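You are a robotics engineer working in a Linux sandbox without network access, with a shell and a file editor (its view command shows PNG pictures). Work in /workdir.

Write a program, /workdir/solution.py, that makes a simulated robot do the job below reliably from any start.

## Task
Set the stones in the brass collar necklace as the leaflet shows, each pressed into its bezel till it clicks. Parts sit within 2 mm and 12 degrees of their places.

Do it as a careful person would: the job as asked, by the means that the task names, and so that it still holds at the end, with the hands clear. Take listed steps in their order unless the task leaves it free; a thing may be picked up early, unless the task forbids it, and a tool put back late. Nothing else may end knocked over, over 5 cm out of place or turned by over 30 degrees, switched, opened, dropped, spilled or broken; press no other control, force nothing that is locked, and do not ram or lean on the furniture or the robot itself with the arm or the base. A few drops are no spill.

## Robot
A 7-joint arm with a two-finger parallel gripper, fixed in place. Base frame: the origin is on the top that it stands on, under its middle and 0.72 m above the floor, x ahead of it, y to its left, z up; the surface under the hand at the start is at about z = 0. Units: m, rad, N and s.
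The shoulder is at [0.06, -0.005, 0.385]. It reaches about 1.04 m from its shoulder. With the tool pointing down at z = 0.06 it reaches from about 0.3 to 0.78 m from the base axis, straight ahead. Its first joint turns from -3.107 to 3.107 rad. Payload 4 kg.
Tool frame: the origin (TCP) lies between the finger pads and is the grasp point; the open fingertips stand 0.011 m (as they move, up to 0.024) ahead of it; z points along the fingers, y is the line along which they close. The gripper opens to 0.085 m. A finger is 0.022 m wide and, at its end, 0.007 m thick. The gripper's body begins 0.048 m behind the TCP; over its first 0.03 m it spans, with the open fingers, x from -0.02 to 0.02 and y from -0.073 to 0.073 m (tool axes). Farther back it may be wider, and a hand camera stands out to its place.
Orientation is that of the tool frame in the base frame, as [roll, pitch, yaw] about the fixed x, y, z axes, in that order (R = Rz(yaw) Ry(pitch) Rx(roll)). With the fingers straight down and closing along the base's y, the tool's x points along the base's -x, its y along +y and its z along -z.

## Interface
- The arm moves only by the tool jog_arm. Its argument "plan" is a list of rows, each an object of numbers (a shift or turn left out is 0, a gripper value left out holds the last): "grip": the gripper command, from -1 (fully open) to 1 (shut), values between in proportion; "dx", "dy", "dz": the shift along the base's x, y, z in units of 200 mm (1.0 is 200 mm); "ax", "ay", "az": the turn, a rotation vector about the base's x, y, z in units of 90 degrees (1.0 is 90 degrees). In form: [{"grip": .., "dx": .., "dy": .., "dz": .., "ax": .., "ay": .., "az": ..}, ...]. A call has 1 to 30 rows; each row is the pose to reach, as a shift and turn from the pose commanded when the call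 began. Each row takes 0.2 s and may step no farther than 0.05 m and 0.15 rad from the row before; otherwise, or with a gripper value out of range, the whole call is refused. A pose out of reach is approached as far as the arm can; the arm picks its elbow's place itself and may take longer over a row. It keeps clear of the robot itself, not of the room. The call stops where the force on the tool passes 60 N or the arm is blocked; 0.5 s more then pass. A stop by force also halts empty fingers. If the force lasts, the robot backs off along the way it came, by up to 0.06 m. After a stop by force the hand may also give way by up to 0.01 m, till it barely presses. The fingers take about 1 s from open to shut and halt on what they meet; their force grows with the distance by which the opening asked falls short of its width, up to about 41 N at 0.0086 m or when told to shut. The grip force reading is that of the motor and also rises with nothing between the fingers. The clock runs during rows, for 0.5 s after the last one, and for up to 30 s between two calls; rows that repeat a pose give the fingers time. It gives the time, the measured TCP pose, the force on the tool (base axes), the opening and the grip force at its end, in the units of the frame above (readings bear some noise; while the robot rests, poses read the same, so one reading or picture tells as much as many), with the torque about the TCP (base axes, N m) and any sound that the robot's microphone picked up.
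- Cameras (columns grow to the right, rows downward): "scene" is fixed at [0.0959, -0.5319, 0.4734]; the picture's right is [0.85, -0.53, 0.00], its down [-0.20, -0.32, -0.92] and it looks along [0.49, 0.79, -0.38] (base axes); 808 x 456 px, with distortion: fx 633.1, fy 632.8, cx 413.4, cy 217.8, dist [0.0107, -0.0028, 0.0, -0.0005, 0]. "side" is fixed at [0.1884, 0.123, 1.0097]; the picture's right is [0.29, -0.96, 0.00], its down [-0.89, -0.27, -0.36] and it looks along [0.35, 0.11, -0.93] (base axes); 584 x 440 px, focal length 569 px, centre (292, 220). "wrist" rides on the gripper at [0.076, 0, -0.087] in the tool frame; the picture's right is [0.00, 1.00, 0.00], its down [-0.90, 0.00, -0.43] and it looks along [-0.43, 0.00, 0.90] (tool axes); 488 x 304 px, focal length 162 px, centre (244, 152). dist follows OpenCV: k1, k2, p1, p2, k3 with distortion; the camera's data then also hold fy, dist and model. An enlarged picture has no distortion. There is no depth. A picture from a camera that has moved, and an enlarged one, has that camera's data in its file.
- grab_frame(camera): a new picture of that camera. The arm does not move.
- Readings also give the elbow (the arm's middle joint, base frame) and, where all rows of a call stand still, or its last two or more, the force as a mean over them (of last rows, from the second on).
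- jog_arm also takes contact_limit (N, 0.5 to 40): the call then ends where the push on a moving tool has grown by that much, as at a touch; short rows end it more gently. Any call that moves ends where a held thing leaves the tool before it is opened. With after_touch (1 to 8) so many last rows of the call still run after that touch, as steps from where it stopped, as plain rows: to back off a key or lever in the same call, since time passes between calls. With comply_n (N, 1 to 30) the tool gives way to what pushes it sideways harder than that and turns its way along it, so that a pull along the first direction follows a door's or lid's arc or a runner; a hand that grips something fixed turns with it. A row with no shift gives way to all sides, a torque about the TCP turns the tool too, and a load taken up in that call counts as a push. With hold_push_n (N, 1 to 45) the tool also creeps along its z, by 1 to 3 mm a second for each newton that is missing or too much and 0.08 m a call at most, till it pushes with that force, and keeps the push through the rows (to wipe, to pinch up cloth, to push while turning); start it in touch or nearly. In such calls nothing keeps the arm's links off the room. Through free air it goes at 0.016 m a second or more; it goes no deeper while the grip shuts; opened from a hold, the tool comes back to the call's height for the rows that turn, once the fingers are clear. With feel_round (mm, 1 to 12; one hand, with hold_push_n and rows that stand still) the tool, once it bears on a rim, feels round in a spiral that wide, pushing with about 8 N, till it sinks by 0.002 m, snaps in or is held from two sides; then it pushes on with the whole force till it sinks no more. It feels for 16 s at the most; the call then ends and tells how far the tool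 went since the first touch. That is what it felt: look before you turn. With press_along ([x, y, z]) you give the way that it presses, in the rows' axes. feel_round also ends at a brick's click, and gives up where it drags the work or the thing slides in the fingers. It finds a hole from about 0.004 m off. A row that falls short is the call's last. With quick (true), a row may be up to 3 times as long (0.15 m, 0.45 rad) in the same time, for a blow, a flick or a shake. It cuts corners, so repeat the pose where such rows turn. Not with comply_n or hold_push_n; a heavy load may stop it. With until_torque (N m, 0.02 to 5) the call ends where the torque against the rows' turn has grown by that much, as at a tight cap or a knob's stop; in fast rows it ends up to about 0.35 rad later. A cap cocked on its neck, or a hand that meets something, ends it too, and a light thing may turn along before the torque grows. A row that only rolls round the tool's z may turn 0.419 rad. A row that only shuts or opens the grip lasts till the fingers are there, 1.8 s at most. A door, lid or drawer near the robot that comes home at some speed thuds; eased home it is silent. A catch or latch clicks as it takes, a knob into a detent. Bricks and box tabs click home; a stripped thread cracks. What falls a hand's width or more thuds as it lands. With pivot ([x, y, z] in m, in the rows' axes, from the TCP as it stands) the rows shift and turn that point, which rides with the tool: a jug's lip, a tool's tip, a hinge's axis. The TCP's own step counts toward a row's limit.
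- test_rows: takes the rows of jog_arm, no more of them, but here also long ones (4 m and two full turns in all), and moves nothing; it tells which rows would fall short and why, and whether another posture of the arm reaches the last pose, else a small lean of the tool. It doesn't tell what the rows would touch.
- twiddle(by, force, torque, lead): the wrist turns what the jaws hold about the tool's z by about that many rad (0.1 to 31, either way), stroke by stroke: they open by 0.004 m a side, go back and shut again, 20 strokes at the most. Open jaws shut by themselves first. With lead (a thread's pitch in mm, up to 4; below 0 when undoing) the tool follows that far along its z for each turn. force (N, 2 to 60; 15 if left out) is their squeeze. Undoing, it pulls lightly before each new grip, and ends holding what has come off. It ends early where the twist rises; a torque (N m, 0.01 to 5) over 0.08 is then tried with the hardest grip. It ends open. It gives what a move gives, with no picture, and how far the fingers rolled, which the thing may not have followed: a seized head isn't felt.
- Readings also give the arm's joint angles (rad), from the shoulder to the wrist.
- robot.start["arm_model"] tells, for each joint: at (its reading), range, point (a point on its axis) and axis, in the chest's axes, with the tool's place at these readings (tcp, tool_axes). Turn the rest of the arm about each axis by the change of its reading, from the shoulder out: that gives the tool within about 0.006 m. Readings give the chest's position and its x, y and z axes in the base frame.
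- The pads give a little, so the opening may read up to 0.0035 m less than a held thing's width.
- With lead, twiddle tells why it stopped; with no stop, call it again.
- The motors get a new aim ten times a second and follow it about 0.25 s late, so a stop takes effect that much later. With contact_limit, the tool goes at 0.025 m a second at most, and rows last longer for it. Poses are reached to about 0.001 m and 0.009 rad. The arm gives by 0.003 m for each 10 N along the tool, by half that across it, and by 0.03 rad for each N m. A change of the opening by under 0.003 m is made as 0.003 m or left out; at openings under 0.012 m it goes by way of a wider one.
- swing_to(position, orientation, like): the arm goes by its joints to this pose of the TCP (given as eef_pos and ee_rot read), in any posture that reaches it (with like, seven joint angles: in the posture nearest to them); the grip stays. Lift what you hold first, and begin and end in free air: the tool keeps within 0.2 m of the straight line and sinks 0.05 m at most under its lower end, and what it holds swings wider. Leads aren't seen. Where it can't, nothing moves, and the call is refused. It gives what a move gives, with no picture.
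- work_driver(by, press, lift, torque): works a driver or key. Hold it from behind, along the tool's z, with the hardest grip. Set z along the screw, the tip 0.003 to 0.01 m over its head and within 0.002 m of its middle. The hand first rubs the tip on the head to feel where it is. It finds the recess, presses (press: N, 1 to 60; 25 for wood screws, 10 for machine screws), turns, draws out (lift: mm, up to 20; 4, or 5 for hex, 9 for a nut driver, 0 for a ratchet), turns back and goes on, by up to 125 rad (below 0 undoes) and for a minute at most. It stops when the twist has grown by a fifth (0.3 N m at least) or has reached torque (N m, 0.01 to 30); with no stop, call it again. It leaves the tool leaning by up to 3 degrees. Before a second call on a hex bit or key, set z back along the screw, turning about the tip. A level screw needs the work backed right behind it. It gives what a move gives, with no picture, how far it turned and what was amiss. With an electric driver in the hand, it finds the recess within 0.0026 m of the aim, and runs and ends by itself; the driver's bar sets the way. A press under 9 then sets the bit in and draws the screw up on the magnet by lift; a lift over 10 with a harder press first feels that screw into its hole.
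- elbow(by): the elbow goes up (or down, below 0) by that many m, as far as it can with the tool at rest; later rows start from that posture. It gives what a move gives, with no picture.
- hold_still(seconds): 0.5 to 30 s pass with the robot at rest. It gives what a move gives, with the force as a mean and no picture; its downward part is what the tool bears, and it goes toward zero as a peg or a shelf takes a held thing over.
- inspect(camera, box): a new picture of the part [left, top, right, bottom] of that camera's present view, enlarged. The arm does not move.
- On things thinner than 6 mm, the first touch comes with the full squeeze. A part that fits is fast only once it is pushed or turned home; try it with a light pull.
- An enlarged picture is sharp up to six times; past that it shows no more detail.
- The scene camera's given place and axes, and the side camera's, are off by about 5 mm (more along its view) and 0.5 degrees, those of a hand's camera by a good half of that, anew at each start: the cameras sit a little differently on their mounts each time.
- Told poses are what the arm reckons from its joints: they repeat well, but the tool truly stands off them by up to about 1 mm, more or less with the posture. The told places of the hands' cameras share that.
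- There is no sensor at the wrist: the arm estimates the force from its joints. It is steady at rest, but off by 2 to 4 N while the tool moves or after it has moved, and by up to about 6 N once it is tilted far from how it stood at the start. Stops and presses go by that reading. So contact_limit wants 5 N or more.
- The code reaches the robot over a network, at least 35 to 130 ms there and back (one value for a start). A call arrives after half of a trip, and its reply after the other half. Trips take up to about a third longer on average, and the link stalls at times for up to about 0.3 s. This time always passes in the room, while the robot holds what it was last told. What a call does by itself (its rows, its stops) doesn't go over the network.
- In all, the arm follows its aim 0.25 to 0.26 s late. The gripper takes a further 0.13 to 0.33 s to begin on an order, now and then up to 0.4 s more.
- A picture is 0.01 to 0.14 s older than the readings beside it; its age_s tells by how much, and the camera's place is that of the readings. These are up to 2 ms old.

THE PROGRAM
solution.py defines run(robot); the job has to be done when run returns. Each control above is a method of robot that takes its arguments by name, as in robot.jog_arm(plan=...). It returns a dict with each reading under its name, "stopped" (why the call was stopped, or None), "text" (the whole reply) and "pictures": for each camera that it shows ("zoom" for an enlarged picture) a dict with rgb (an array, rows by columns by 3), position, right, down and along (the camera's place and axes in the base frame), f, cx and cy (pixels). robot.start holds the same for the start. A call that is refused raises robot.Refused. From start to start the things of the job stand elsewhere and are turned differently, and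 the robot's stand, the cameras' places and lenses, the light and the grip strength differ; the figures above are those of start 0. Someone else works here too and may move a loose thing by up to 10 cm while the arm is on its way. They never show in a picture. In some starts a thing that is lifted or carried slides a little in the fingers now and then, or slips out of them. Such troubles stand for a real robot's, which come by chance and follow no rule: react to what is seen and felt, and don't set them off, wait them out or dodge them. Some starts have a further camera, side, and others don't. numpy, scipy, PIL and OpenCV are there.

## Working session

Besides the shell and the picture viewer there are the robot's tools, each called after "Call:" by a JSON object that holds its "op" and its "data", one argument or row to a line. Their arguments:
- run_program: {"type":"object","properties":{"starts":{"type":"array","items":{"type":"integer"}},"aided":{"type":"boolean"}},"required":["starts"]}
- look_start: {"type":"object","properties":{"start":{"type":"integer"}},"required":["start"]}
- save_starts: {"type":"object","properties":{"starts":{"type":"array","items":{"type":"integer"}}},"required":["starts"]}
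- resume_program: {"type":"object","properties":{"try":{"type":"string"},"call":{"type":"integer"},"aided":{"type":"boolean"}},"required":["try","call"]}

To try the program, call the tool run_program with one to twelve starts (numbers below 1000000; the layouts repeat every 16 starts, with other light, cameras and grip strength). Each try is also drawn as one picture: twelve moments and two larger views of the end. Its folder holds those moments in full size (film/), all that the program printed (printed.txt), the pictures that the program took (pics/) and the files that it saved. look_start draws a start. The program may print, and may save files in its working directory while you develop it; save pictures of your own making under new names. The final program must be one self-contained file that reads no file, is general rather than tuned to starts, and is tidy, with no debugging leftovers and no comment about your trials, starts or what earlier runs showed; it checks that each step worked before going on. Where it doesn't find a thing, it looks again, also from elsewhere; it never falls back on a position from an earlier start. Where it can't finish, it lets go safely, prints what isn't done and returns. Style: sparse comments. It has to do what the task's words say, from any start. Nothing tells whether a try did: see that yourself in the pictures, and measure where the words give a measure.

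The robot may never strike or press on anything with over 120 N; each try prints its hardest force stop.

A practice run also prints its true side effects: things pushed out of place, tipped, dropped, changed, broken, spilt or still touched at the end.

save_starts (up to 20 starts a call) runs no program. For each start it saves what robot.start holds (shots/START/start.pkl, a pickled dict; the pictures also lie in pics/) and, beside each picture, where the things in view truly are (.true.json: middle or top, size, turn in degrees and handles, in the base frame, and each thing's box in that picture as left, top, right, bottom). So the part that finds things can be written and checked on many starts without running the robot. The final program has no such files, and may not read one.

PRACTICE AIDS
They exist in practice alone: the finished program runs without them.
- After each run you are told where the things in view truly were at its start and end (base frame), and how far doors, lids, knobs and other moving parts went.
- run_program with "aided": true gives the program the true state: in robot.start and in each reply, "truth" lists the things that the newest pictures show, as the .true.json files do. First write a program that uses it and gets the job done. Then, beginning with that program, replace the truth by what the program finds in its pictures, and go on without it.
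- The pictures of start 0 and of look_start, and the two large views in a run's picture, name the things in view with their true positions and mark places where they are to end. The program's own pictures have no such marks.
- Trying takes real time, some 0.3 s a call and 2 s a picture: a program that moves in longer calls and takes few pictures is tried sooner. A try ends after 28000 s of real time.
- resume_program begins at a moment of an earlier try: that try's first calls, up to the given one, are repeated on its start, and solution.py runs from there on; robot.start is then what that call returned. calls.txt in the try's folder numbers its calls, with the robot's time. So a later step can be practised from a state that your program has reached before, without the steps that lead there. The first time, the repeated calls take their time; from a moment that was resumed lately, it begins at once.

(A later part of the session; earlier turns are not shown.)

```bash
cd /workdir && cat src/e_job.py
```

```text
class Bench:
    """What is known of the workplace, and how to move and look round in it."""

    def __init__(self, robot):
        self.arm = Arm(robot)
        self.bezels = make_bezels()
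        self.stones, self.posts, self.misses = [], [], []
        self.collar = self.tray = self.load = None
        self.sought = set()
        self.surveyed = self.jostled = False

    @property
    def felt(self):
        return self.tray[2]

    @property
    def cruise(self):
        """The TCP's height at which a held stone clears all others."""
        return self.felt + 0.054

    def allowed(self, pose, opening=0.03, margin=0.004):
        return self.arm.reaches(pose) and room_clearance(pose, self.tray, opening) > margin

    def leeway(self, pose):
        """How far a pose is from the arm's least and greatest stretch, from the room, and from a straight wrist."""
        stretch = np.linalg.norm(self.arm.wrist(pose))
        return np.array([min(stretch - self.arm.span[0], self.arm.span[1] - stretch),
                         room_clearance(pose, self.tray, self.arm.width) - 0.002, (self.arm.bend(pose) - 0.15) / 10])

    def routes(self, start, goal):
        start, goal = start.backed_to(self.cruise), goal.backed_to(self.cruise)
        hub = place(self.tray, [0, -0.06, 0])[0]
        for height in (self.cruise, 0.16, 0.24, 0.33):
            first, last = (pose.at_height(max(pose.p[2], height)) for pose in (start, goal))
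            yield [start, first, last, goal]
            for level in (height, max(first.p[2], last.p[2])):
                turns = [Pose(np.r_[hub[:2], level], pose.heading, np.clip(pose.pitch, -0.3, 0.3)) for pose in (first, last)]
                yield [start, first, *turns, last, goal]

    def follow_route(self, goal):
        arm = self.arm
        least = np.minimum(self.leeway(arm.pose), self.leeway(goal))
        allowances = np.array([(0.008, 0, 0), (0.008, 0, 1), (0.035, 0, 1)])
        for allowance, route in product(allowances, self.routes(arm.pose, goal)):
            limit = np.minimum(least, -allowance) - (0.5 * MM, 0.5 * MM, 0.005)
            if all(np.all(self.leeway(pose_of(p, R)) > limit) for p, R in arm.path(route, 0.015)):
                if len(route) > 4 or route[1].p[2] > max(self.cruise, arm.p[2]) + 1e-3 or allowance[2]: trace("  route", len(route), route[1].p[2], allowance)  #dbg
                arrived = arm.move(*route, goal, stride=0.025 if self.load else 0.04)
                trace("    joints", np.array(arm.state["joint angles"]), "twist", arm.twist(goal), "pitch", goal.pitch, "bend", arm.bend(goal), "r", np.linalg.norm(arm.wrist(goal)[:2]), "elbow off", np.cross(arm.wrist(goal), np.array(arm.state["elbow"]) - arm.shoulder)[2] / np.linalg.norm(arm.wrist(goal)[:2]))  #dbg
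                if not arrived: trace("  TRAVEL FAILED", str(arm.state["stopped"])[:60], arm.p, goal.p, goal.pitch, arm.state["joint angles"])  #dbg
                return arrived
        trace("  NO ROUTE", arm.pose, goal)  #dbg
        return False

    def back_out(self):
        """Frees an arm that is cramped against the robot's body, by a step toward the tray's middle."""
        arm = self.arm
        way = (self.tray[:3] - arm.p) * [1, 1, 0]
        self.follow_route(arm.pose.backed_to(self.cruise).shifted(way * 0.08 / max(np.linalg.norm(way), 0.08)))
        arm.raise_elbow(0.04)

    def straighten(self):
        """Undoes a flipped wrist or a wound-up posture, high over the table."""
        arm = self.arm
        self.back_out()
        start = arm.pose
        bearing = np.arctan2(*arm.wrist(start)[1::-1])
        last_joint = arm.state["joint angles"][-1]
        eased = start.heading + np.clip(last_joint, -2.2, 2.2) - last_joint
        for heading in (eased, start.heading):
            self.follow_route(Pose(np.r_[arm.shoulder[:2], 0.38] + direction(bearing) * 0.42, heading))
            if arm.p[2] > 0.3:
                return arm.unwind()

    def travel(self, goal):
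        """Goes to the goal over the stones, and round or over the stand and the leaflet."""
        arm = self.arm
        arm.raise_elbow(0.12)
        if arm.flipped() and not self.load:
            self.straighten()
        if self.follow_route(goal):
            return True
        if arm.state["stopped"]:
            return False
        self.back_out()
        if self.follow_route(goal):
            return True
        self.straighten()
        return self.follow_route(goal)

    def viewpoint(self, point, distance, heading=None, slant=0.0):
        """A pose from which the wrist camera has a free view of the point, from above or aslant."""
        heading = self.arm.pose.heading if heading is None else heading
        turns = np.radians(np.arange(-45, 46, 15) if slant else np.arange(-180, 180, 20))
        options = []
        for turn, pitch, angle, extra in product(turns, (0.1, 0.0, 0.3, -0.2, -0.4, -0.6),
                                                 (0.0, 0.25, 0.5, 0.75, 1.0), (0.0, 0.04, 0.08)):
            if -0.1 < angle + pitch < 0.42:
                cost = 0.3 * abs(turn) + abs(pitch - 0.1) + 4 * abs(angle - slant) + 15 * extra
                options.append((cost, heading + turn, pitch, angle, distance + extra))
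        least, best = np.inf, None
        for cost, side, pitch, angle, length in sorted(options):
            if cost > least:
                break
            sight = length * (np.cos(angle) * UP + np.sin(angle) * direction(side))
            pose = Pose(point + sight - hand_axes(side, pitch) @ CAMERA_IN_TOOL, side, pitch)
            if (pose.p[2] >= self.cruise and self.allowed(pose, margin=0.012)
                    and room_distance(point + np.linspace(0.2, 1, 20)[:, None] * sight, self.tray) > 0.01):
                if cost + self.arm.strain(pose) < least:
                    least, best = cost + self.arm.strain(pose), pose
        return best

    # The collar

    def collar_middle(self):
        return place(self.collar, [0, -0.045, BEZEL_FLOOR])[0]

    def collar_view(self):
        return self.arm.zoom(ring(self.collar_middle(), 0.082))

    def sight_collar(self, reach, slant=0.0):
        """Goes over the collar's supposed place and finds it there; False if it is not there."""
        pose = self.viewpoint(self.collar_middle(), 0.24, slant=slant)
        if pose is None or not self.travel(pose):
            return False
        self.arm.rest()
        middle = place(self.collar, [0, PLATE_CIRCLE[0], 0])[0]
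        view = self.arm.picture()
        guess, _ = match_collar(view, self.bezels, self.felt, middle, reach, 2 * MM, np.radians(np.arange(0, 360, 4)))
        before, self.collar = self.collar, guess
        if self.refine_collar(self.collar_view()) is not None:
            return True
        self.collar = before
        return False

    def refind_collar(self):
        """The collar has play in its jig, so it is found anew when it may have been pushed."""
        if not any(self.sight_collar(0.13, slant) for slant in (0.0, 0.3, 0.6)):
            raise GiveUp("the collar was lost from sight")
        self.jostled = False

    def refine_collar(self, view):
        """Fits the collar to a close view; gives the empty bezels that were found, or None."""
        middle = place(self.collar, [0, PLATE_CIRCLE[0], 0])[0]
        yaws = self.collar[3] + np.radians(np.arange(-6, 6.1, 1))
        guess, value = match_collar(view, self.bezels, self.felt, middle, 0.012, 1 * MM, yaws)
        empty = [bezel for bezel in self.bezels if not bezel.filled]
        found = find_bezels(view, guess, empty, 3 * MM)
        trace("refine", value, len(found), guess, np.degrees(wrap(guess[3] - self.tray[3])))  #dbg
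        if value < 0.55 or len(found) < 0.4 * (len(empty) - 2):
            return None
        self.collar = fit_collar(view, guess, found)[0] if found else guess
        return found

    def collar_guesses(self, views):
        yaws = np.radians(np.arange(0, 360, 6))
        guesses = [match_collar(view, self.bezels, TRAY_HEIGHT, np.array([0.35, 0.0]), 0.7, 3 * MM, yaws)
                   for view in views]
        return [pose for pose, value in sorted(guesses, key=lambda guess: -guess[1]) if value > 0.5]

    def find_collar(self):
        arm = self.arm
        arm.set_opening(0.03, now=False)
        arm.move(arm.pose.at_height(max(arm.p[2], 0.36)))
        cameras = list(arm.robot.start["pictures"])
        for bearing in (None, 0.3, 1.0, -0.4, -1.1):
            if bearing is not None:
                arm.move(arm.pose.at_height(0.38), Pose(direction(bearing) * 0.5 + UP * 0.38, bearing, 0.2))
            for guess in self.collar_guesses([arm.picture(camera) for camera in cameras]):
                self.collar = self.tray = guess
                if self.sight_collar(0.05):
                    self.tray = self.collar
                    return
        raise GiveUp("the collar was not found")

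    def touch_felt(self):
        """Takes the felt's height by touch, inside the neck ring."""
        arm = self.arm
        spot = place(self.collar, [0, 0.025, TIP_SHUT])[0]
        pose = next(pose for pose in self.uprights(spot + UP * 0.012, arm.pose.heading) if self.allowed(pose))
        arm.set_opening(0.0, now=False)
        self.travel(pose.shifted(UP * 0.03))
        for _ in range(6):
            if arm.nudge(-UP * 0.02, stride=0.002, contact_limit=6):
                continue
            before = arm.p[2]
            arm.nudge(-UP * 0.004)
            if before - arm.p[2] < 1.5 * MM:
                level = arm.p[2] - TIP_SHUT + FELT_GIVE
                trace("felt", level, arm.state["force"])  #dbg
                arm.nudge(UP * 0.03, stride=0.02)
                self.collar, self.tray = (np.r_[pose[:2], level, pose[3]] for pose in (self.collar, self.tray))
                return
        raise GiveUp("the felt was not felt")

    @staticmethod
    def uprights(p, heading):
        turns = sorted(np.radians(np.arange(-180, 180, 15)), key=abs)
        return [Pose(p, heading + turn) for turn in turns]

    def calibrate(self):
        """Finds how the wrist camera sits on its mount by viewing the bezels from all round."""
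        arm = self.arm
        arm.set_opening(0.03, now=False)
        middle = self.collar_middle()
        bearing = np.arctan2(*(middle - arm.shoulder)[1::-1])
        # Twist in degrees, pitch, and the camera's place from the middle, in the heading's axes.
        stations = [(125, 0, (0.0, 0.0, 0.14)), (115, 0, (0.07, 0.04, 0.15)), (60, 0.25, (-0.03, -0.04, 0.16)),
                    (10, 0, (0.07, -0.04, 0.15)), (0, 0, (0.0, 0.03, 0.14)), (-55, -0.2, (0.1, 0.0, 0.17)),
                    (-65, 0, (0.0, -0.03, 0.14)), (-120, 0, (0.07, 0.04, 0.15))]
        sightings = []
        for twist, pitch, offset in stations[::1 if arm.twist(arm.pose) > 0 else -1]:
            heading = bearing + np.radians(twist)
            camera = middle + rot_z(heading) @ offset
            pose = Pose(camera - hand_axes(heading, pitch) @ CAMERA_IN_TOOL, heading, pitch)
            if self.allowed(pose) and self.travel(pose):
                view = self.collar_view()
                found = self.refine_collar(view)
                if found:
                    sightings.append((view, found))
        if len(sightings) < 3:
            raise GiveUp("the bezels could not be made out")
        for _ in range(2):
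            arm.mount, self.collar = fit_mount(sightings, self.collar)
            empty = [bezel for bezel in self.bezels if not bezel.filled]
            sightings = [(view, find_bezels(view.remount(arm.mount), self.collar, empty, 2 * MM) or found)
                         for view, found in sightings]
        self.tray = self.collar
        trace("mount", arm.mount * 1e3, "collar", self.collar * 1e3)  #dbg
        for view, found in sightings:  #dbg
            c, n = fit_collar(view, self.collar, found); trace("  view", len(found), n, (c - self.collar) * 1e3)  #dbg

    # The stones

    def on_tray(self, point):
        return np.all(abs(local(self.tray, point)[:2]) < TRAY_HALF + 9 * MM)

    def ground(self, point, fingers=False):
        """The height at which a stone's foot is likely to be at that place, or that the fingers may go down to."""
        if not self.on_tray(point):
            return self.felt - TRAY_HEIGHT + 1.5 * MM * fingers
        if fingers:
            return self.felt + (RIM + 0.3 * MM if self.on_plate(point) else 0.7 * MM)
        if any(np.linalg.norm((point - post)[:2]) < 5 * MM for post in self.posts):
            return self.felt + POST
        return self.felt + LIP * self.on_plate(point)

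    def on_plate(self, point):
        x, y, _ = local(self.collar, point)
        return np.hypot(x, y - PLATE_CIRCLE[0]) < PLATE_CIRCLE[1] and np.hypot(x, y - NECK_CIRCLE[0]) > NECK_CIRCLE[1]

    def obstacles(self, but=None):
        parts = [place(self.tray, rectangle(*stop, STOP)) for stop in STOPS]
        parts += [place(self.tray, rectangle(*np.outer(TRAY_HALF, (-1, 1)), 2 * MM))]
        parts += [place(stone.pose, stone.leaned()) for stone in self.stones
                  if stone is not but and stone.strength > 0.5]
        parts += [place(bezel.pose(self.collar) + [0, 0, SEAT, 0], body(bezel.shape))
                  for bezel in self.bezels if bezel.filled and bezel is not but]
        parts += [ring(np.r_[post[:2], self.felt + POST], 6 * MM) for post in self.posts
                  if not isinstance(but, Stone) or np.linalg.norm((post - but.pose[:3])[:2]) > 5 * MM]
        return np.vstack(parts)

    def collar_edges(self):
        """The neck ring and the plate's outer edge."""
        neck = ring(np.array([0, NECK_CIRCLE[0], POST]), NECK_CIRCLE[1] - 1 * MM, 100)
        plate = ring(np.array([0, PLATE_CIRCLE[0], LIP]), PLATE_CIRCLE[1], 100)
        return place(self.collar, np.vstack([neck, plate[plate[:, 1] < 0.03]]))

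    def note_stones(self, view, centre, reach):
        """Brings the list of loose stones up to date round a point."""
        def covered(point, margin=0.0):
            return (np.linalg.norm((point - centre)[:2]) < reach - margin and view.sees(ring(point, 0.008)).all()
                    and not self.arm.hidden(view, point))

        def taken(colour, point):
            return any(bezel.filled and bezel.colour == colour
                       and np.linalg.norm(point[:2] - bezel.pose(self.collar)[:2]) < 0.012 for bezel in self.bezels)

        standing = [stone for stone in self.stones if stone.upright]
        self.stones = [stone for stone in self.stones if not covered(stone.middle, 0.2 * reach)]
        wanted = sorted({bezel.colour for bezel in self.bezels if not bezel.filled})
        for colour, point, strength in spot_stones(view, np.r_[centre[:2], self.ground(centre) + 0.008, 0], reach, wanted):
            fresh = not self.surveyed and self.on_tray(point) and not self.on_plate(point)
            level = self.felt + POST if fresh else self.ground(point)
            point = view.on_level(view.project(point), level + 0.007)
            if not covered(point) or taken(colour, point) or local(self.tray, point)[1] > 0.165:
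                continue
            pose, contrast = rough_stone(view, colour, np.r_[point[:2], level, 0], 4 * MM)
            if colour == "white":
                likely = contrast > 0.22 and strength > (0.76 if self.on_tray(point) else 0.4)
            else:
                likely = contrast > 0.35 and strength > 0.4
            if likely:
                self.stones = [stone for stone in self.stones if stone.colour != colour
                               or np.linalg.norm((stone.pose - pose)[:2]) > 0.011]
                upright = fresh or any(stone.colour == colour and np.linalg.norm((stone.pose - pose)[:2]) < 4 * MM
                                       for stone in standing)
                self.stones.append(Stone(colour, pose, strength, upright))

    def scan(self, x, y, slant=0.0):
        centre = place(self.tray, [x, y, 0])[0]
        pose = self.viewpoint(centre, 0.24, slant=slant)
        if pose is not None and self.travel(pose):
            self.note_stones(self.arm.zoom(ring(centre, 0.105)), centre, 0.115)

    def survey(self):
        """Finds all stones before any is touched, while they still stand on their posts."""
        for x in sorted((-0.2, 0.2), key=lambda x: abs(x - local(self.tray, self.arm.p)[0])):
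            self.scan(x, -0.045)
        for colour in SHAPE:
            self.search(colour, self.arm.p)
        self.posts = [stone.pose[:3] for stone in self.stones if stone.upright and stone.strength > 0.55]
        self.surveyed = True
        trace("survey", len(self.stones), [(s.colour, *np.round(local(self.tray, s.pose[:3])[:2] * 1e3).tolist()) for s in self.stones])  #dbg

    def misses_at(self, spot):
        """The hand's headings at the tries that failed to take a stone from this place."""
        return [heading for point, heading in self.misses if np.linalg.norm(point[:2] - spot[:2]) < 6 * MM]

    def search(self, colour, near):
        """Looks over the tray and the table round it till all loose stones of that colour are known."""
        def distance(tile):
            return np.linalg.norm(local(self.tray, near)[:2] - tile[:2])

        def known(least):
            return sum(stone.colour == colour and stone.strength > least and len(self.misses_at(stone.pose)) < 4
                       for stone in self.stones)

        wanted = sum(bezel.colour == colour and not bezel.filled for bezel in self.bezels)
        close = [np.minimum(local(self.tray, near)[:2], (1, 0.1))]
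        # Brass and stones may glare from above, so they are also viewed aslant.
        aslant = [(x, -0.045, 0.7) for x in (-0.2, 0, 0.2)]
        tray = sorted([*product((-0.22, -0.075, 0.075, 0.22), (-0.075, 0.065)), *aslant], key=distance)
        table = sorted([*product((-0.36, 0.36), (-0.2, -0.06, 0.08)), *product(np.arange(-3, 4, 2) * 0.07, (-0.21,))], key=distance)
        again = sorted(product(np.arange(-2, 3) * 0.14, (-0.14, 0.0, 0.11)), key=distance)
        for tiles, least in ((close + tray + table, 0.55), (again, 0.0)):
            for tile in tiles:
                if known(least) >= wanted:
                    break
                trace("  search", colour, tile)  #dbg
                self.scan(*tile)
        self.sought.add(colour)

    def strays(self):
        """Loose stones that lie on the collar."""
        return [stone for stone in self.stones if stone.strength > 0.55 and self.on_plate(stone.middle)]

    def locate(self, colour, near):
        """The stone to take next: one that lies on the collar, or else the handiest of that colour."""
        if self.jostled:
            self.refind_collar()
        if colour not in self.sought or not any(stone.colour == colour for stone in self.stones):
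            self.search(colour, near)
        stones = [stone for stone in self.strays() if len(self.misses_at(stone.pose)) < 6]
        stones = stones or [stone for stone in self.stones if stone.colour == colour]
        return min(stones, default=None, key=lambda stone: np.linalg.norm(stone.pose[:3] - near)
                   + 0.2 * len(self.misses_at(stone.pose)) + 0.5 * (stone.strength < 0.55))

    def top_pose(self, point, heading):
        """The pose that has the wrist camera right over the point."""
        return Pose(point - direction(heading) * CAMERA_IN_TOOL[0], heading).at_height(self.cruise)
```

```bash
cd /workdir && cat src/f_set.py src/g_run.py src/z_dbg.py build.sh
```

```text
class Setter(Bench):
    """Picks the stones up and presses them into their bezels."""

    # Planning

    def set_options(self, bezel, yaw):
        """(cost, heading) for setting a stone held at that yaw from the hand's heading."""
        seat = bezel.pose(self.collar)
        count = SYMMETRY[bezel.shape] or 24
        opening = stone_width(bezel.shape, yaw) + 5 * MM
        obstacles = self.obstacles(bezel)
        obstacles = obstacles[np.linalg.norm(obstacles - seat[:3], axis=1) < 0.06]
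        options = []
        for heading in seat[3] - yaw + np.arange(count) * 2 * np.pi / count:
            pose = Pose(seat[:3] + UP * (SEAT + BITE + TIP), heading)
            if self.allowed(pose) and self.allowed(self.top_pose(seat[:3], heading)):
                room = finger_clearance(pose, opening, obstacles) if len(obstacles) else 1.0
                options.append((np.log1p(max(0, 4 - room / MM) ** 2 / 8) + self.arm.strain(pose), pose))
        return options

    def turning(self, start, goal):
        return abs(self.arm.twist(goal) - self.arm.twist(start))

    def square_grasps(self, stone, bezel):
        """(cost, grasp) for taking a stone straight to its bezel."""
        for yaw in grip_yaws(stone.shape):
            grasp = square_grasp(stone, stone.pose[3] - yaw)
            onward = [(0, grasp.pose)] if stone.shape == "round" else self.set_options(bezel, yaw)
            if onward and self.allowed(self.top_pose(stone.pose[:3], grasp.pose.heading)):
                yield min(cost + 0.2 * self.turning(grasp.pose, goal) for cost, goal in onward), grasp

    def free_grasps(self, stone):
        """(cost, grasp) for taking a stone to where it can be stood up and taken squarely."""
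        axis = stone.axis
        lowest = max(self.ground(stone.middle, fingers=True), stone.pose[2] - 3.5 * MM)
        floors = {lowest, max(lowest, min(self.felt, stone.pose[2]) + RIM + 0.3 * MM)}
        start = np.arctan2(axis[1], axis[0]) if abs(axis[2]) < 0.95 else stone.pose[3]
        for heading in start + np.arange(24) * np.pi / 12:
            _, width, skew = pad_contacts(stone, heading)
            slope = abs(axis @ direction(heading + np.pi / 2))
            if slope > 0.55:
                continue
            for floor, pitch in product(floors, (0, 0.15, -0.15, 0.3, -0.3, 0.45, -0.45, 0.6, -0.6, 0.75, -0.75, 0.95)):
                end_pitch, tilt = righting(stone, heading, pitch)
                grasp, poor = free_grasp(stone, heading, pitch, end_pitch, floor)
                # A stone that is left on its side stands best on its broad side, so it is held by its ends.
                unsteady = (0.03 - width if tilt == np.pi / 2 else width - 0.013) * 0.6 / MM
                yield 6 + 6 * tilt + 8 * skew + 12 * slope + 2 * abs(pitch) + poor + unsteady, grasp

    def plan_grasp(self, stone, bezel):
        obstacles = np.vstack([self.obstacles(stone), self.collar_edges()])
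        obstacles = obstacles[np.argsort(np.linalg.norm(obstacles - stone.middle, axis=1))[:1500]]
        options = list(self.free_grasps(stone))
        failed = np.array(self.misses_at(stone.pose))
        if stone.upright and stone.colour == bezel.colour and len(failed) < 2 and not self.on_plate(stone.middle):
            options += self.square_grasps(stone, bezel)
        least, best = np.inf, None
        for cost, grasp in sorted(options, key=lambda option: option[0]):
            if cost > least:
                break
            pose = grasp.pose
            if self.allowed(pose, grasp.opening) and self.allowed(pose.backed_to(self.cruise), grasp.opening):
                cost += 0.2 * self.turning(self.arm.pose, pose) + self.arm.strain(pose)
                cost += 0.4 * max(0, 15 - room_clearance(pose, self.tray, grasp.opening) / MM)
                cost += 3 * np.sum(abs(np.sin(failed - pose.heading)) < 0.2) * (len(failed) > 1)
                for spare in (10, 5):
                    room = finger_clearance(pose, grasp.width + spare * MM, obstacles)
                    total = cost + 3 * max(0, 3 - room / MM) + 0.1 * (10 - spare)
                    if total < least:
                        least, best = total, replace(grasp, opening=grasp.width + spare * MM)
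        return best

    # Picking

    def sight_stone(self, stone, pose):
        """Views a stone from that pose; gives it as found there, or None, and the view."""
        if pose is None or not self.travel(pose):
            trace("  no top view")  #dbg
            return None, None
        # A wider picture is exposed differently.
        for radius in (0.04, 0.1):
            view = self.arm.zoom(ring(stone.middle, radius))
            self.note_stones(view, stone.pose[:3], 0.05)
            found = [other for other in self.stones if other.colour == stone.colour and other is not stone
                     and np.linalg.norm((other.pose - stone.pose)[:2]) < 0.04]
            if found:
                return min(found, key=lambda other: np.linalg.norm((other.pose - stone.pose)[:2])), view
        return None, None

    def look_down(self, stone, bezel):
        """Views the stone from above; gives it as found there and the view, or None."""
        arm = self.arm
        for _ in range(3):
            grasp = self.plan_grasp(stone, bezel) if stone.upright else None
            point = stone.pose[:3]
            heading = grasp.pose.heading if grasp else arm.pose.heading
            pose = self.top_pose(point, heading)
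            if not (self.allowed(pose) and grasp):
                pose = self.viewpoint(point, 0.16, heading)
            arm.set_opening(grasp.opening if grasp else 0.03, now=False)
            seen, view = self.sight_stone(stone, pose)
            if seen is None and (self.on_plate(point) or not self.on_tray(point)):
                seen, view = self.sight_stone(stone, self.viewpoint(point, 0.16, slant=0.6))
            if seen is None:
                trace("  gone from the top view")  #dbg
                return None
            seen.pose, edges = fine_stone(view, seen, seen.pose)
            if seen.shape == "round":
                seen.pose[3] = stone.pose[3]
            seen.upright &= edges > 0.7
            stone = seen
            trace("  top", local(self.tray, stone.pose[:3]) * 1e3, round(np.degrees(wrap(stone.pose[3] - self.tray[3])), 1), "edges", edges, stone.upright)  #dbg
            again = grasp and stone.upright and self.plan_grasp(stone, bezel)
            if np.linalg.norm(stone.pose[:3] - point) < 0.008 and not (again and abs(wrap(again.pose.heading - heading)) > 0.3):
                break
        return stone, view

    def examine(self, stone, top):
        """Finds how a stray stone lies by viewing it from all round; False if that is not made out."""
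        arm = self.arm
        bearing = np.arctan2(*(stone.middle - arm.shoulder)[1::-1])
        tries = len(self.misses_at(stone.pose))
        turns = np.array([-1.9, 0, 1.9]) + 0.35 * np.sin(2 * tries)
        views = [top]
        for turn in turns[::1 if arm.twist(arm.pose) < 0 else -1]:
            pose = self.viewpoint(stone.middle, 0.16, bearing + turn, slant=(1.0, 0.75)[tries % 2])
            if pose is not None and self.travel(pose):
                views.append(arm.zoom(ring(stone.middle, 0.026)))
        self.seen = views  #dbg
        if len(views) < 3:
            return False
        ground = self.ground(stone.middle)
        cost, axes, middle = find_lean(views, stone.colour, stone.middle, ground - 0.5 * MM)
        yaw = np.arctan2(axes[1, 0] - axes[0, 1], axes[0, 0] + axes[1, 1])
        stone.upright = axes[2, 2] > np.cos(0.2)
        stone.lean = np.eye(3) if stone.upright else rot_z(-yaw) @ axes
        level = middle[2] + ((body(stone.shape) - UP * STONE_HEIGHT / 2) @ stone.lean[2]).min()
        if abs(level - ground) < 1.5 * MM and not self.on_plate(middle):
            level = ground
        stone.pose, edges = fine_stone(top, stone, np.r_[middle[:2], level, yaw])
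        trace("  examined", len(views), "cost", cost, "tilt", np.degrees(np.arccos(np.clip(axes[2, 2], -1, 1))), "level", (level - self.felt) * 1e3, "edges", edges, "at", local(self.tray, stone.pose[:3]) * 1e3)  #dbg
        return cost < 1.5 + 0.2 * tries

    def look_ahead(self, stone, top, tolerance):
        """Finds the stone again from over it, and its height; False if it is not as it was thought to be."""
        view = self.arm.zoom(ring(stone.middle, 0.024))
        slopes = view.slopes(likeness(view.rgb, stone.colour), view.scale(stone.middle) * 0.8 * MM)
        points = silhouette(view, stone.leaned(), stone.pose)
        pose, response = fit_outline(view, slopes, falling, stone.pose, points, (5 * MM, 5 * MM, 0, 0, 0), 13)
        if response.mean() < (0.1 if stone.colour == "white" else 0.25):
            trace("  gone from the slant view", response.mean())  #dbg
            return False
        pose, edges = fine_stone(view, stone, pose)
        lift = stone.middle - stone.pose[:3]
        point, miss = triangulate((top.p, stone.middle), (view.p, pose[:3] + lift), stone.middle[2], 3 * MM)
        shift = point - stone.middle
        trace("  slant", shift * 1e3, "z", (point[2] - 0.006 - self.felt) * 1e3, "miss", miss * 1e3, "yaw", np.degrees(pose[3] - stone.pose[3]), "edges", edges, "con", response.mean())  #dbg
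        if miss > 2.5 * MM or abs(shift[2]) > tolerance or edges < 0.5:
            return False
        stone.pose = stone.pose + np.r_[shift * (1, 1, 0.5), 0]
        return True

    def held_pose(self):
        arm = self.arm
        return np.r_[arm.p + arm.R @ self.load.foot, arm.pose.heading + self.load.yaw]

    def holding(self):
        if self.load and self.arm.empty:
            trace("  LOST", self.arm.width, local(self.tray, self.arm.p) * 1e3, self.arm.state["stopped"])  #dbg
            self.sought.discard(self.load.colour)
            self.load = None
        return self.load is not None

    def see_held(self, view):
        """How far the held stone is seen from where it was thought to be, in the tool frame, and its turn."""
        expected = self.held_pose()
        pose, edges = fine_stone(view, Stone(self.load.colour, expected), expected, 2 * MM)
        return (pose - expected)[:3] @ self.arm.R, pose[3] - expected[3], edges

    def pick(self, stone, bezel):
        sighting = self.look_down(stone, bezel)
        if sighting is None:
            self.stones = [other for other in self.stones if other is not stone]
            self.misses.append((stone.pose[:3], np.nan))
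            self.sought.discard(stone.colour)
            return False
        stone, top = sighting
        examined = not stone.upright and self.examine(stone, top)
        grasp = (examined or stone.upright) and self.plan_grasp(stone, bezel)
        if not grasp: trace("  no grasp")  #dbg
        if grasp and self.approach(stone, grasp, top, examined) and self.take(stone, grasp):
            return True
        stone.upright = False
        self.misses.append((stone.pose[:3], grasp.pose.heading if grasp else np.nan))
        return False

    def approach(self, stone, grasp, top, examined):
        """Goes over the stone and corrects the grasp by a last look; a stone seen from all round may do without."""
        self.arm.set_opening(grasp.opening, now=False)
        before = stone.pose
        if not self.travel(grasp.pose.backed_to(max(grasp.pose.p[2] + 0.016, self.cruise - 0.008))):
            return False
        confirmed = self.look_ahead(stone, top, 1.7 * MM if grasp.direct or not examined else 3 * MM)
        grasp.pose = grasp.pose.shifted((stone.pose - before)[:3])
        return confirmed or (examined and not grasp.direct)

    def take(self, stone, grasp):
        arm = self.arm
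        trace("  grasp", "twist", round(np.degrees(arm.twist(grasp.pose))), "pitch", grasp.pose.pitch, grasp.end_pitch, "opening", grasp.opening, "direct", grasp.direct, "foot", grasp.foot * 1e3)  #dbg
        self.jostled |= np.linalg.norm(self.collar_edges() - stone.middle, axis=1).min() < 0.02 or self.on_plate(stone.middle)
        arm.move(grasp.pose.backed_to(arm.p[2]))
        arm.move(grasp.pose, stride=0.005, contact_limit=10)
        arm.rest()
        if np.linalg.norm(arm.p - grasp.pose.p) > 2.5 * MM:
            trace("  descent stopped", (arm.p - grasp.pose.p) * 1e3, arm.state["force"])  #dbg
            arm.move(grasp.pose.backed_to(self.cruise), stride=0.015)
            return False
        if grasp.direct:
            arm.set_opening(0.0)
        else:
            arm.pinch(grasp.width)
        foot = (grasp.pose.p + grasp.pose.R @ grasp.foot - arm.p) @ arm.R * [1, 0, 1]
        trace("  closed", arm.width * 1e3, "of", grasp.width * 1e3, "foot", foot * 1e3, "F", arm.state["grasp_force"])  #dbg
        self.stones.remove(stone)
        fits = abs(arm.width - grasp.width) < 1.5 * MM
        self.load = Load(stone.colour, foot, wrap(stone.pose[3] - arm.pose.heading), grasp.end_pitch,
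                         stone.upright and fits and not self.on_plate(stone.middle), grasp.direct and fits)
        arm.move(grasp.pose.backed_to(self.cruise), stride=0.015)
        if self.holding() and self.load.true:
            shift, turn, edges = self.see_held(arm.zoom(ring(self.held_pose()[:3] + UP * 0.006, 0.02)))
            trace("  held", shift * 1e3, round(np.degrees(turn), 1), "edges", edges)  #dbg
            self.load.true = np.linalg.norm(shift) < 1.2 * MM and abs(turn) < 0.15 and edges > 0.5
            self.load.foot += shift / 2
        return self.holding()

    # Putting down

    def pose_for(self, foot, heading):
        """The pose that has the held stone's foot at that point."""
        return Pose(foot - hand_axes(heading, self.load.pitch) @ self.load.foot, heading, self.load.pitch)

    def let_go(self, spare):
        arm = self.arm
        arm.set_opening(arm.width + spare)
        self.load = None
        arm.move(arm.pose.backed_to(arm.p[2] + 0.018), stride=0.01)

    def put_down(self):
        """Stands the held stone on the felt, turned so that it can be taken squarely."""
        arm, load = self.arm, self.load
        obstacles = self.obstacles()
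        options = []
        for x, y in ((0, 0.035), (0.025, 0.06), (-0.025, 0.06), (0.14, 0.06), (-0.14, 0.06), (0.125, 0.015), (-0.125, 0.015)):
            spot = place(self.tray, [x, y, 0])[0]
            room = np.linalg.norm((obstacles - spot)[:, :2], axis=1).min()
            awkward = 200 * max(0, 0.03 - room) + 5 * abs(x) + 0.2 * len(self.misses_at(spot))
            for turn in np.arange(24) * np.pi / 12:
                pose = self.pose_for(spot, self.collar[3] + turn - load.yaw)
                if self.allowed(pose) and self.allowed(pose.backed_to(self.cruise), margin=0.01):
                    unaligned = abs(np.sin(turn)) * (load.shape in ("oval", "drop"))
                    cost = awkward + unaligned + 0.2 * self.turning(arm.pose, pose) + arm.strain(pose)
                    # A stone that is left on its side has to be taken with the hand leaning the other way.
                    onward = Pose(spot + UP * 0.028, pose.heading, -0.75 * np.sign(pose.pitch))
                    if abs(pose.pitch) > 0.3 and not all(self.allowed(p, margin=0.012) for p in (onward, onward.backed_to(self.cruise))):
                        cost += 10
                    options.append((cost, pose))
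        if not options:
            raise GiveUp("there is no room to put a stone down")
        pose = min(options, key=lambda option: option[0])[1]
        if not self.travel(pose.backed_to(pose.p[2] + 0.012)) or not self.holding():
            return
        arm.move(pose.shifted(UP * 6 * MM))
        arm.move(pose.shifted(-UP * 5 * MM), stride=0.002, contact_limit=6)
        trace("  put down", (arm.p - pose.p) * 1e3, arm.state["force"], arm.state["stopped"])  #dbg
        if self.holding():
            stood = self.held_pose()
            stood[2] = self.felt
            self.stones.append(Stone(load.colour, stood, upright=load.upright))
            self.misses = [miss for miss in self.misses if np.linalg.norm(miss[0][:2] - stood[:2]) > 0.015]
            self.let_go(10 * MM)

    # Setting

    def sight_bezel(self, bezel, points, reach):
        view = self.arm.zoom(points)
        found = find_bezels(view, self.collar, [bezel], reach)
        if not found:
            return view, None
        return view, (view.p, view.on_level(found[bezel], self.collar[2] + BEZEL_FLOOR))

    def aim(self, bezel, heading):
        """The bezel's floor, seen from above and from the side, with a last look at the held stone."""
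        arm = self.arm
        floor = bezel.pose(self.collar)[:3] + UP * BEZEL_FLOOR
        if not self.travel(self.top_pose(floor, heading)) or not self.holding():
            return None
        view, top = self.sight_bezel(bezel, ring(floor, 0.023), 3 * MM)
        if top is None:
            trace("  bezel not seen from the top")  #dbg
            self.refind_collar()
            self.scan(0, -0.045, slant=0.75)
            return None
        trace("  collar shift", (top[1] - floor) * 1e3)  #dbg
        self.collar = self.collar + np.r_[(top[1] - floor)[:2], 0, 0]
        self.jostled |= np.linalg.norm(top[1] - floor) > 1.5 * MM
        floor = top[1]
        length = stone_width(bezel.shape, self.load.yaw + np.pi / 2)
        foot = floor - direction(heading) * (length - 3 * MM) + UP * 0.015
        if not arm.move(self.pose_for(foot, heading).at_height(self.cruise), self.pose_for(foot, heading)) or not self.holding():
            return None
        view, slant = self.sight_bezel(bezel, np.vstack([ring(floor, length / 2 + 0.004), ring(foot + UP * 0.008, length / 2 + 0.006)]), 2 * MM)
        if slant is None or not self.holding():
            trace("  bezel not seen aslant")  #dbg
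            return None
        shift, turn, edges = self.see_held(view)
        point, miss = triangulate(top, slant, floor[2], 1 * MM)
        trace("  aim", (point - floor) * 1e3, "miss", miss * 1e3, "held", shift * 1e3, round(np.degrees(turn), 1), "edges", edges)  #dbg
        if np.linalg.norm(shift) > 1 * MM or edges < 0.5:
            self.load.true = False
            return None
        return point if miss < 1 * MM else None

    def land(self, floor, heading):
        """Lowers the stone with a light push and, if it goes in past the rim, presses it; False if it doesn't."""
        arm = self.arm
        felt = self.felt
        over = self.pose_for(np.r_[floor[:2], felt + RIM + 1.5 * MM], heading)
        if not (arm.move(over.at_height(arm.p[2])) and arm.settle(over, 0.45 * MM) and self.holding()):
            return False
        arm.aim_p = np.r_[arm.aim_p[:2], over.p[2]]
        unloaded, snaps = arm.force, arm.snaps
        for depth in (2.5, 2.0):
            if not arm.nudge(-UP * depth * MM, stride=0.001) or not self.holding():
                return False
            foot = self.held_pose()[:3]
            trace("   land", (foot - np.r_[floor[:2], felt]) * 1e3, "F", arm.force - unloaded)  #dbg
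        if self.held_pose()[2] - felt > RIM - 0.7 * MM:
            return False
        if arm.snaps == snaps:
            self.press(felt + RIM + TIP - 0.3 * MM, 27, unloaded)
        return True

    def press(self, lowest, limit, unloaded):
        """Pushes straight down bit by bit till the snap is heard, then takes the load off."""
        arm = self.arm
        snaps = arm.snaps
        for _ in range(12):
            sideways = (arm.force - unloaded) * [1, 1, 0]
            arm.nudge(np.clip(sideways * 0.15 * MM, -0.7 * MM, 0.7 * MM) - UP * 2 * MM, stride=0.001)
            trace("   press", (arm.p[2] - self.felt) * 1e3, np.round(arm.force - unloaded, 1).tolist(), arm.snaps, (arm.aim_p - arm.p) * 1e3)  #dbg
            if arm.snaps > snaps or arm.force[2] - unloaded[2] > limit or arm.p[2] < lowest or arm.state["stopped"]:
                break
        depth = arm.p[2]
        arm.nudge(arm.p - UP * 0.5 * MM - arm.aim_p, stride=0.003)
        return depth

    def press_from_top(self, bezel, heading):
        """Presses a stone that lies in its bezel home with the shut fingers."""
        arm = self.arm
        top = bezel.pose(self.collar)[:3] + UP * (SEAT + STONE_HEIGHT + TIP_SHUT)
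        arm.set_opening(0.0)
        arm.move(Pose(top + UP * 7 * MM, heading))
        unloaded = arm.force
        arm.move(Pose(top, heading), stride=0.001, contact_limit=6)
        trace("  top press from", (arm.p - top) * 1e3)  #dbg
        depth = self.press(top[2] - 3 * MM, 38, unloaded) if arm.p[2] < top[2] + 2.6 * MM else np.inf
        arm.move(Pose(top + UP * 0.012, heading))
        return depth - top[2]

    def insert(self, bezel):
        """Sets the held stone. One that doesn't go in stays in the hand, to be put down and taken anew."""
        arm = self.arm
        snaps = arm.snaps
        for _ in range(3):
            options = self.set_options(bezel, self.load.yaw)
            if not options:
                return
            heading = min(options, key=lambda option: option[0] + 0.2 * self.turning(arm.pose, option[1]))[1].heading
            floor = self.aim(bezel, heading)
            if floor is not None:
                break
            seat = bezel.pose(self.collar)[:3]
            covered = any(np.linalg.norm(stone.pose[:3] - seat) < 0.025 for stone in self.strays())
            if covered or not self.holding() or not self.load.true:
                return
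        else:
            return
        if not self.land(floor, heading):
            trace("  LANDING FAILED")  #dbg
            self.jostled = True
            arm.move(arm.pose.backed_to(self.cruise), stride=0.01)
            return
        stone = Stone(bezel.colour, self.held_pose())
        self.let_go(5 * MM)
        sunk = arm.snaps > snaps or self.press_from_top(bezel, heading) < -1.2 * MM
        bezel.done = arm.snaps > snaps
        bezel.filled = sunk or bezel.done
        if not bezel.filled:
            self.stones.append(stone)

    def fill(self, bezel):
        arm = self.arm
        near = None
        for attempt in range(15):
            if not self.holding():
                stone = self.locate(bezel.colour, bezel.pose(self.collar)[:3] if near is None else near)
                if stone is None:
                    return
                trace(round(arm.state["clock"]), "PICK", bezel.colour, bezel.at[:2] * 1e3, "attempt", attempt)  #dbg
                near = stone.pose[:3]
                if not self.pick(stone, bezel):
                    continue
            if self.load.true:
                self.insert(bezel)
            if self.holding():
                self.put_down()
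            if bezel.filled:
                trace("  DONE" if bezel.done else "  FILLED WITHOUT SNAP")  #dbg
                return
            near = arm.p

    def check(self):
        """Views the collar; a bezel that shows its bare floor in place of its stone counts as empty again."""
        self.arm.set_opening(0.03, now=False)
        self.refind_collar()
        view = self.collar_view()
        for bezel in self.bezels:
            face = place(bezel.pose(self.collar), np.vstack([outline(bezel.shape)[0] * k for k in (0.3, 0.6)]) + UP * 0.01)
            alike = sample(likeness(view.rgb, bezel.colour), view.project(face)).mean()
            if bezel.filled: trace("  check", bezel.colour, bezel.filled, alike, len(find_bezels(view, self.collar, [bezel], 2 * MM)))  #dbg
            if bezel.filled and alike < 0.15 and find_bezels(view, self.collar, [bezel], 2 * MM):
                bezel.filled = bezel.done = False
                self.sought.discard(bezel.colour)

    def do_step(self, step):
        bezels = [bezel for bezel in self.bezels if bezel.step <= step]
        for _ in range(3):
            for bezel in bezels:
                if not bezel.filled:
                    self.fill(bezel)
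            if self.holding():
                self.put_down()
            self.check()
            if all(bezel.filled for bezel in bezels):
                return
        raise GiveUp("a step of the leaflet could not be finished")

    def withdraw(self):
        arm = self.arm
        if self.holding():
            self.put_down()
        arm.move(arm.pose.backed_to(0.1), stride=0.015)
        if self.tray is not None:
            self.travel(self.viewpoint(self.collar_middle(), 0.32) or arm.pose)


def run(robot):
    job = Setter(robot)
    try:
        job.find_collar()
        job.touch_felt()
        job.calibrate()
        job.survey()
        for step in range(len(LEAFLET)):
            job.do_step(step)
    except (GiveUp, robot.Refused) as trouble:
        print("Stopped:", trouble)
    try:
        job.withdraw()
    except (GiveUp, robot.Refused) as trouble:
        print("The hand could not be withdrawn:", trouble)
    for bezel in job.bezels:
        if not bezel.done:
            state = "was not heard to click" if bezel.filled else "is not set"
            print(f"Not done: the {bezel.colour} {bezel.shape} stone at {bezel.at[0] / MM:+.0f} mm {state}.")
    print(f"{sum(bezel.done for bezel in job.bezels)} of {len(job.bezels)} stones clicked home.")


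import pickle, time
np.set_printoptions(precision=2, suppress=True, linewidth=200)
_log = open("log.txt", "w")
def trace(*a):
    print(*[round(float(x), 4) if isinstance(x, (float, np.floating)) else x for x in a], file=_log, flush=True)
#!/bin/bash
cd /workdir; cat src/[a-f]_*.py src/z_dbg.py ${1:-src/g_run.py} > solution.py
```

```bash
cd /workdir && cat tmp/seg.sh; tmp/seg.sh runs/032_start83 456 45 | cut -c1-200; echo ------; tmp/seg.sh runs/032_start48 62 40 | cut -c1-200
```

```text
#!/bin/bash
# seg.sh run time nlines
grep -v "joints\|elbow\|route\|leans" runs/$1/log.txt | awk -v t="$2" -v N="$3" '$2=="PICK" && $1>=t{f=1} f{print; n++} n>N{exit}' | cut -c1-190
------grep: runs/runs/032_start83/log.txt: No such file or directory
grep: runs/runs/032_start48/log.txt: No such file or directory
```

```bash
cd /workdir && tmp/seg.sh runs/032_start52 735 140 | grep -v joints | cut -c1-220
```

```text
grep: runs/runs/032_start52/log.txt: No such file or directory
```

```bash
cd /workdir && tmp/seg.sh 032_start83 456 30 | cut -c1-200; echo ------; tmp/seg.sh 032_start48 62 30 | cut -c1-200; echo -----; tmp/seg.sh 032_start52 735 110 | cut -c1-220
```

```text
456 PICK teal [  0.  -59.5] attempt 0
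  top [-254.83  -43.22    3.8 ] -179.2 edges 1.0 True
  slant [-0.01 -0.03  0.54] z 4.3361 miss 0.0352 yaw -0.9015 edges 1.0 con 0.7955
  grasp twist 103 pitch 0.0 0.0 opening 0.028 direct True foot [ 0.   0.  28.2]
  closed 17.9 of 17.9615 foot [-0.8   0.   27.83] F 29.6
  held [-0.37 -0.36 -0.  ] -1.1 edges 0.9643
  collar shift [ 0.24  0.13 -0.  ]
  aim [-0.01 -0.13 -0.55] miss 0.1242 held [-0.03 -0.1   0.  ] -10.5 edges 0.9821
   settle 4 [-0.06  0.24  0.03] [ 0.51 -0.05  0.17]
   land [-0.2  -0.39  3.07] F [ 0.7 -0.5  0.6]
   land [-0.1  -0.38  3.07] F [ 0.4 -1.6  5.3]
   press 30.9 [0.2, -2.8, 10.0] 9 [ 0.61 -0.05 -3.97]
   press 30.9 [-0.1, -3.6, 14.5] 9 [ 0.64 -0.47 -5.97]
   press 30.8 [-1.0, -3.3, 18.6] 9 [ 0.52 -1.01 -7.87]
   press 30.3 [-0.4, -2.9, 23.2] 9 [ 0.07 -1.6  -9.37]
   press 29.3 [-0.6, -3.0, 24.4] 9 [  0.11  -2.14 -10.37]
   press 28.5 [-1.1, -3.0, 28.6] 9 [ -0.18  -2.59 -11.57]
  top press from [-0.34  0.11  0.9 ]
   press 37.9 [-0.7, -0.9, 7.4] 9 [ 0.16 -0.26 -2.7 ]
   press 37.9 [0.4, -1.5, 9.6] 9 [ 0.16 -0.3  -4.7 ]
   press 37.8 [0.4, -2.3, 14.1] 9 [ 0.22 -0.62 -6.6 ]
   press 37.8 [-0.4, -2.0, 18.3] 9 [ 0.28 -0.97 -8.6 ]
   press 37.1 [0.0, -3.2, 21.5] 9 [-0.18 -1.17 -9.9 ]
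   press 36.4 [-1.3, -2.4, 23.9] 10 [  0.42  -1.65 -11.2 ]
  DONE
518 PICK blue [ 34.5 -53.9] attempt 0
  top [200.44 -42.1    3.8 ] 89.9 edges 1.0 True
      > out of reach, approached as far as the arm can: row 1
  slant [0.   0.75 0.18] z 3.9763 miss 0.7594 yaw -0.3056 edges 0.9821 con 0.7963
  grasp twist -39 pitch -0.3 -0.3 opening 0.026 direct False foot [ 9.51  0.   25.47]
  closed 16.1 of 16.0 foot [10.2   0.   24.95] F 17.4
------
62 PICK red [-66.2   4.2] attempt 0
  top [-144.99 -103.03    3.8 ] 135.0 edges 1.0 True
  slant [-0.18 -0.05  0.01] z 3.8123 miss 0.1883 yaw 0.0 edges 1.0 con 0.8714
  grasp twist -106 pitch 0.0 0.0 opening 0.024 direct True foot [ 0.   0.  28.2]
  closed 13.9 of 13.97 foot [-0.46  0.   28.39] F 31.1
  held [ 0.55  0.02 -0.  ] 0.0 edges 0.9643
  collar shift [ 0.05 -0.3   0.  ]
  aim [0.1  0.11 0.1 ] miss 0.1513 held [-0.19  0.05  0.  ] 0.0 edges 0.9643
   settle 0 [ 0.06 -0.13 -0.51] [0. 0. 0.]
   land [-0.05 -0.04  3.41] F [-0.9 -0.4  0.2]
   land [0.17 0.08 2.41] F [-1.  -0.9  2.5]
   press 30.8 [-2.4, -1.3, 6.3] 0 [-0.19 -0.16 -3.31]
   press 30.7 [-2.5, -1.0, 9.2] 0 [-0.45 -0.36 -5.21]
   press 30.7 [-3.7, -1.7, 12.9] 0 [-0.82 -0.61 -7.21]
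   press 30.5 [-4.2, -1.9, 15.8] 0 [-1.38 -0.86 -9.01]
   press 29.1 [-5.2, -1.5, 17.6] 0 [-2.11 -0.95 -9.61]
   press 28.9 [-4.1, -1.7, 19.3] 0 [ -2.71  -1.17 -11.41]
   press 28.8 [-4.1, -1.6, 22.0] 0 [ -3.32  -1.43 -13.31]
   press 28.8 [-5.4, -2.1, 25.4] 0 [ -3.94  -1.67 -15.31]
   press 28.8 [-5.5, -1.9, 28.6] 0 [ -4.64  -1.98 -17.31]
  top press from [-0.02 -0.38  0.9 ]
   press 37.9 [-0.8, -1.6, 7.0] 0 [ 0.23  0.24 -2.7 ]
   press 37.8 [-1.6, -1.7, 8.8] 0 [ 0.01  0.   -4.6 ]
   press 37.7 [-3.0, -2.0, 12.5] 0 [-0.23 -0.35 -6.5 ]
   press 36.6 [-2.5, -1.7, 13.6] 1 [-1.28 -0.75 -7.4 ]
  DONE
114 PICK white [-48.1 -13.9] attempt 0
  top [-199.8    17.23    3.8 ] 135.0 edges 1.0 True
  slant [-0.05 -0.06 -0.36] z 3.4448 miss 0.0769 yaw 0.0 edges 1.0 con 0.6715
  grasp twist -67 pitch 0.0 0.0 opening 0.024 direct True foot [ 0.   0.  28.2]
  closed 13.9 of 13.97 foot [-0.29 -0.   28.28] F 30.5
-----
735 PICK orange [ 35. -88.] attempt 0
  top [254.89 -42.43   3.8 ] -0.4 edges 1.0 True
      > out of reach, approached as far as the arm can: row 1
  slant [-0.03 -0.03  0.18] z 3.9794 miss 0.0456 yaw 0.3361 edges 1.0 con 0.9174
  grasp twist 138 pitch 0.0 0.0 opening 0.028 direct True foot [ 0.   0.  28.2]
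  closed 18.0 of 17.9687 foot [ 0.14 -0.   28.51] F 30.4
  held [-0.35  0.05  0.  ] -1.3 edges 0.9821
  TRAVEL FAILED stopped in row 10: the held thing left the tool; the command [0.5  0.11 0.08] [0.52 0.12 0.08] 0.0 [0.11, 0.848, -0.185, 1.826, 0.295, 0.497, 1.862]
  LOST 0.0 [ 53.86 -13.86  54.2 ] stopped in row 10: the held thing left the tool; the commanded pose is now the measured one
  search orange [ 0.05 -0.01]
761 PICK orange [ 35. -88.] attempt 1
  top [130.06 -13.65   0.  ] 30.0 edges 1.0 False
      > out of reach, approached as far as the arm can: row 1
  examined 4 cost 0.0569 tilt 171.0239 level 0.0 edges 1.0 at [129.65 -13.64   0.  ]
  slant [ 0.21 -0.07 -0.61] z -0.6121 miss 0.2177 yaw -0.8709 edges 1.0 con 0.6436
  grasp twist 45 pitch -0.45 0.9803 opening 0.031 direct False foot [-8.06  0.4  29.62]
  closed 26.0 of 25.9724 foot [-7.98  0.   29.49] F 17.1
  put down [ 0.21 -0.42 -0.25] [0.7, -2.2, 4.7] stopped in row 6: the force on the tool changed by as much as was asked; the commanded pose now lies on the row's line, as far along as the to
803 PICK orange [ 35. -88.] attempt 2
      > out of reach, approached as far as the arm can: row 1
  top [ 0.05 39.78  0.  ] -171.8 edges 0.6071 False
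      > out of reach, approached as far as the arm can: row 1
  examined 4 cost 0.2137 tilt 88.7031 level 0.0 edges 0.875 at [-1.22 40.41  0.  ]
  slant [ 0.42 -0.12 -1.85] z -1.8518 miss 0.3525 yaw 2.5057 edges 0.9464 con 0.7691
  grasp twist -112 pitch -0.15 0.97 opening 0.0342 direct False foot [-10.27  -0.47  26.3 ]
  closed 24.4 of 24.1732 foot [-9.39 -0.   26.26] F 17.8
  put down [-0.73  1.36  0.11] [2.6, -0.2, 2.4] stopped in row 6: the force on the tool changed by as much as was asked; the commanded pose now lies on the row's line, as far along as the to
  LOST 0.0204 [-12.7   22.68  22.7 ] stopped in row 6: the force on the tool changed by as much as was asked; the commanded pose now lies on the row's line, as far along as the tool got
  search orange [-0.01  0.02]
  search orange (0, -0.045, 0.7)
  search orange (-0.075, 0.065)
  search orange (0.075, 0.065)
  search orange (-0.075, -0.075)
  search orange (0.075, -0.075)
  search orange (-0.2, -0.045, 0.7)
  search orange (-0.22, 0.065)
  search orange (0.2, -0.045, 0.7)
  search orange (-0.22, -0.075)
  search orange (0.22, 0.065)
  search orange (0.22, -0.075)
  search orange (np.float64(-0.07), -0.21)
  search orange (np.float64(0.07), -0.21)
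  search orange (np.float64(-0.21000000000000002), -0.21)
  search orange (np.float64(0.21000000000000002), -0.21)
  search orange (-0.36, 0.08)
  search orange (-0.36, -0.06)
      > heard: thud
  TRAVEL FAILED stopped in row 10: the held thing left the tool; the command [0.57 0.2  0.2 ] [0.72 0.42 0.16] 0.3 [0.637, 0.66, 0.557, 1.812, -0.962, 0.665, -1.77]
  search orange (0.36, 0.08)
  search orange (0.36, -0.06)
      > out of reach, approached as far as the arm can: row 1
  search orange (-0.36, -0.2)
  search orange (0.36, -0.2)
  search orange (np.float64(0.0), 0.0)
  search orange (np.float64(0.0), 0.11)
  search orange (np.float64(-0.14), 0.0)
  search orange (np.float64(0.14), 0.0)
  search orange (np.float64(-0.14), 0.11)
  search orange (np.float64(0.0), -0.14)
  search orange (np.float64(0.14), 0.11)
  search orange (np.float64(-0.14), -0.14)
  search orange (np.float64(0.14), -0.14)
  search orange (np.float64(-0.28), 0.0)
969 PICK orange [ 35. -88.] attempt 3
  top [-223.19  -84.68    0.  ] 109.8 edges 0.5714 False
  examined 4 cost 0.199 tilt 91.144 level 0.0 edges 1.0 at [-224.58  -83.37    0.  ]
  slant [-0.   -0.21 -0.58] z -0.5798 miss 0.207 yaw 1.8105 edges 1.0 con 0.8707
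  grasp twist -38 pitch 0 0.97 opening 0.0344 direct False foot [-10.14  -0.41  26.49]
  closed 21.2 of 24.4039 foot [-10.29   0.    28.74] F 17.1
    missed by [-0.1  -1.26 -2.1 ] [ 0.9 -1.1 -1.4]
  put down [-0.34  0.8   0.26] [1.0, -3.1, 1.9] stopped in row 6: the force on the tool changed by as much as was asked; the commanded pose now lies on the row's line, as far along as the to
1024 PICK orange [ 35. -88.] attempt 4
      > out of reach, approached as far as the arm can: row 1
  top [28.87 60.46  0.  ] 168.2 edges 1.0 False
      > out of reach, approached as far as the arm can: row 1
  examined 4 cost 0.1749 tilt 0.0 level 0.0 edges 1.0 at [28.87 60.47  0.  ]
  slant [0.09 0.05 0.17] z 0.1735 miss 0.0994 yaw -0.1222 edges 1.0 con 0.976
  grasp twist -65 pitch 0.0 0.0 opening 0.028 direct True foot [ 0.   0.  28.2]
  closed 18.0 of 17.9687 foot [-0.81  0.   28.21] F 31.0
  held [-0.62 -0.1   0.  ] -0.3 edges 1.0
  collar shift [-0.11 -0.33  0.  ]
  aim [-0.14 -0.06 -0.8 ] miss 0.1437 held [-0.31 -0.    0.  ] -0.6 edges 0.9464
   settle 0 [-0.24  0.11  0.22] [0. 0. 0.]
   land [ 0.15 -0.11  3.08] F [ 0.1 -0.2 -1.4]
   land [0.19 0.05 2.79] F [-0.1 -0.8  1.2]
   press 30.9 [-1.3, -1.0, 5.9] 14 [-0.26 -0.31 -3.58]
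   press 30.6 [-2.2, -0.3, 9.8] 14 [-0.55 -0.36 -5.28]
   press 29.6 [-2.3, -0.6, 12.4] 15 [-0.58 -0.5  -6.28]
  DONE
refine 0.8172 0 [0.55 0.13 0.02 3.93] 0.0191
  check red True 0.9509 0
  check white True 1.2855 1
  check red True 0.9694 0
  check white True 1.3559 1
  check red True 0.9925 0
  check white True 1.389 1
  check red True 0.9505 0
  check teal True 0.895 1
  check blue True 0.8279 1
  check teal True 0.9416 1
  check blue True 0.829 1
  check teal True 0.8763 1
  check orange True 0.8202 0
  check green True 0.9143 1
  check orange True 0.8581 0
```

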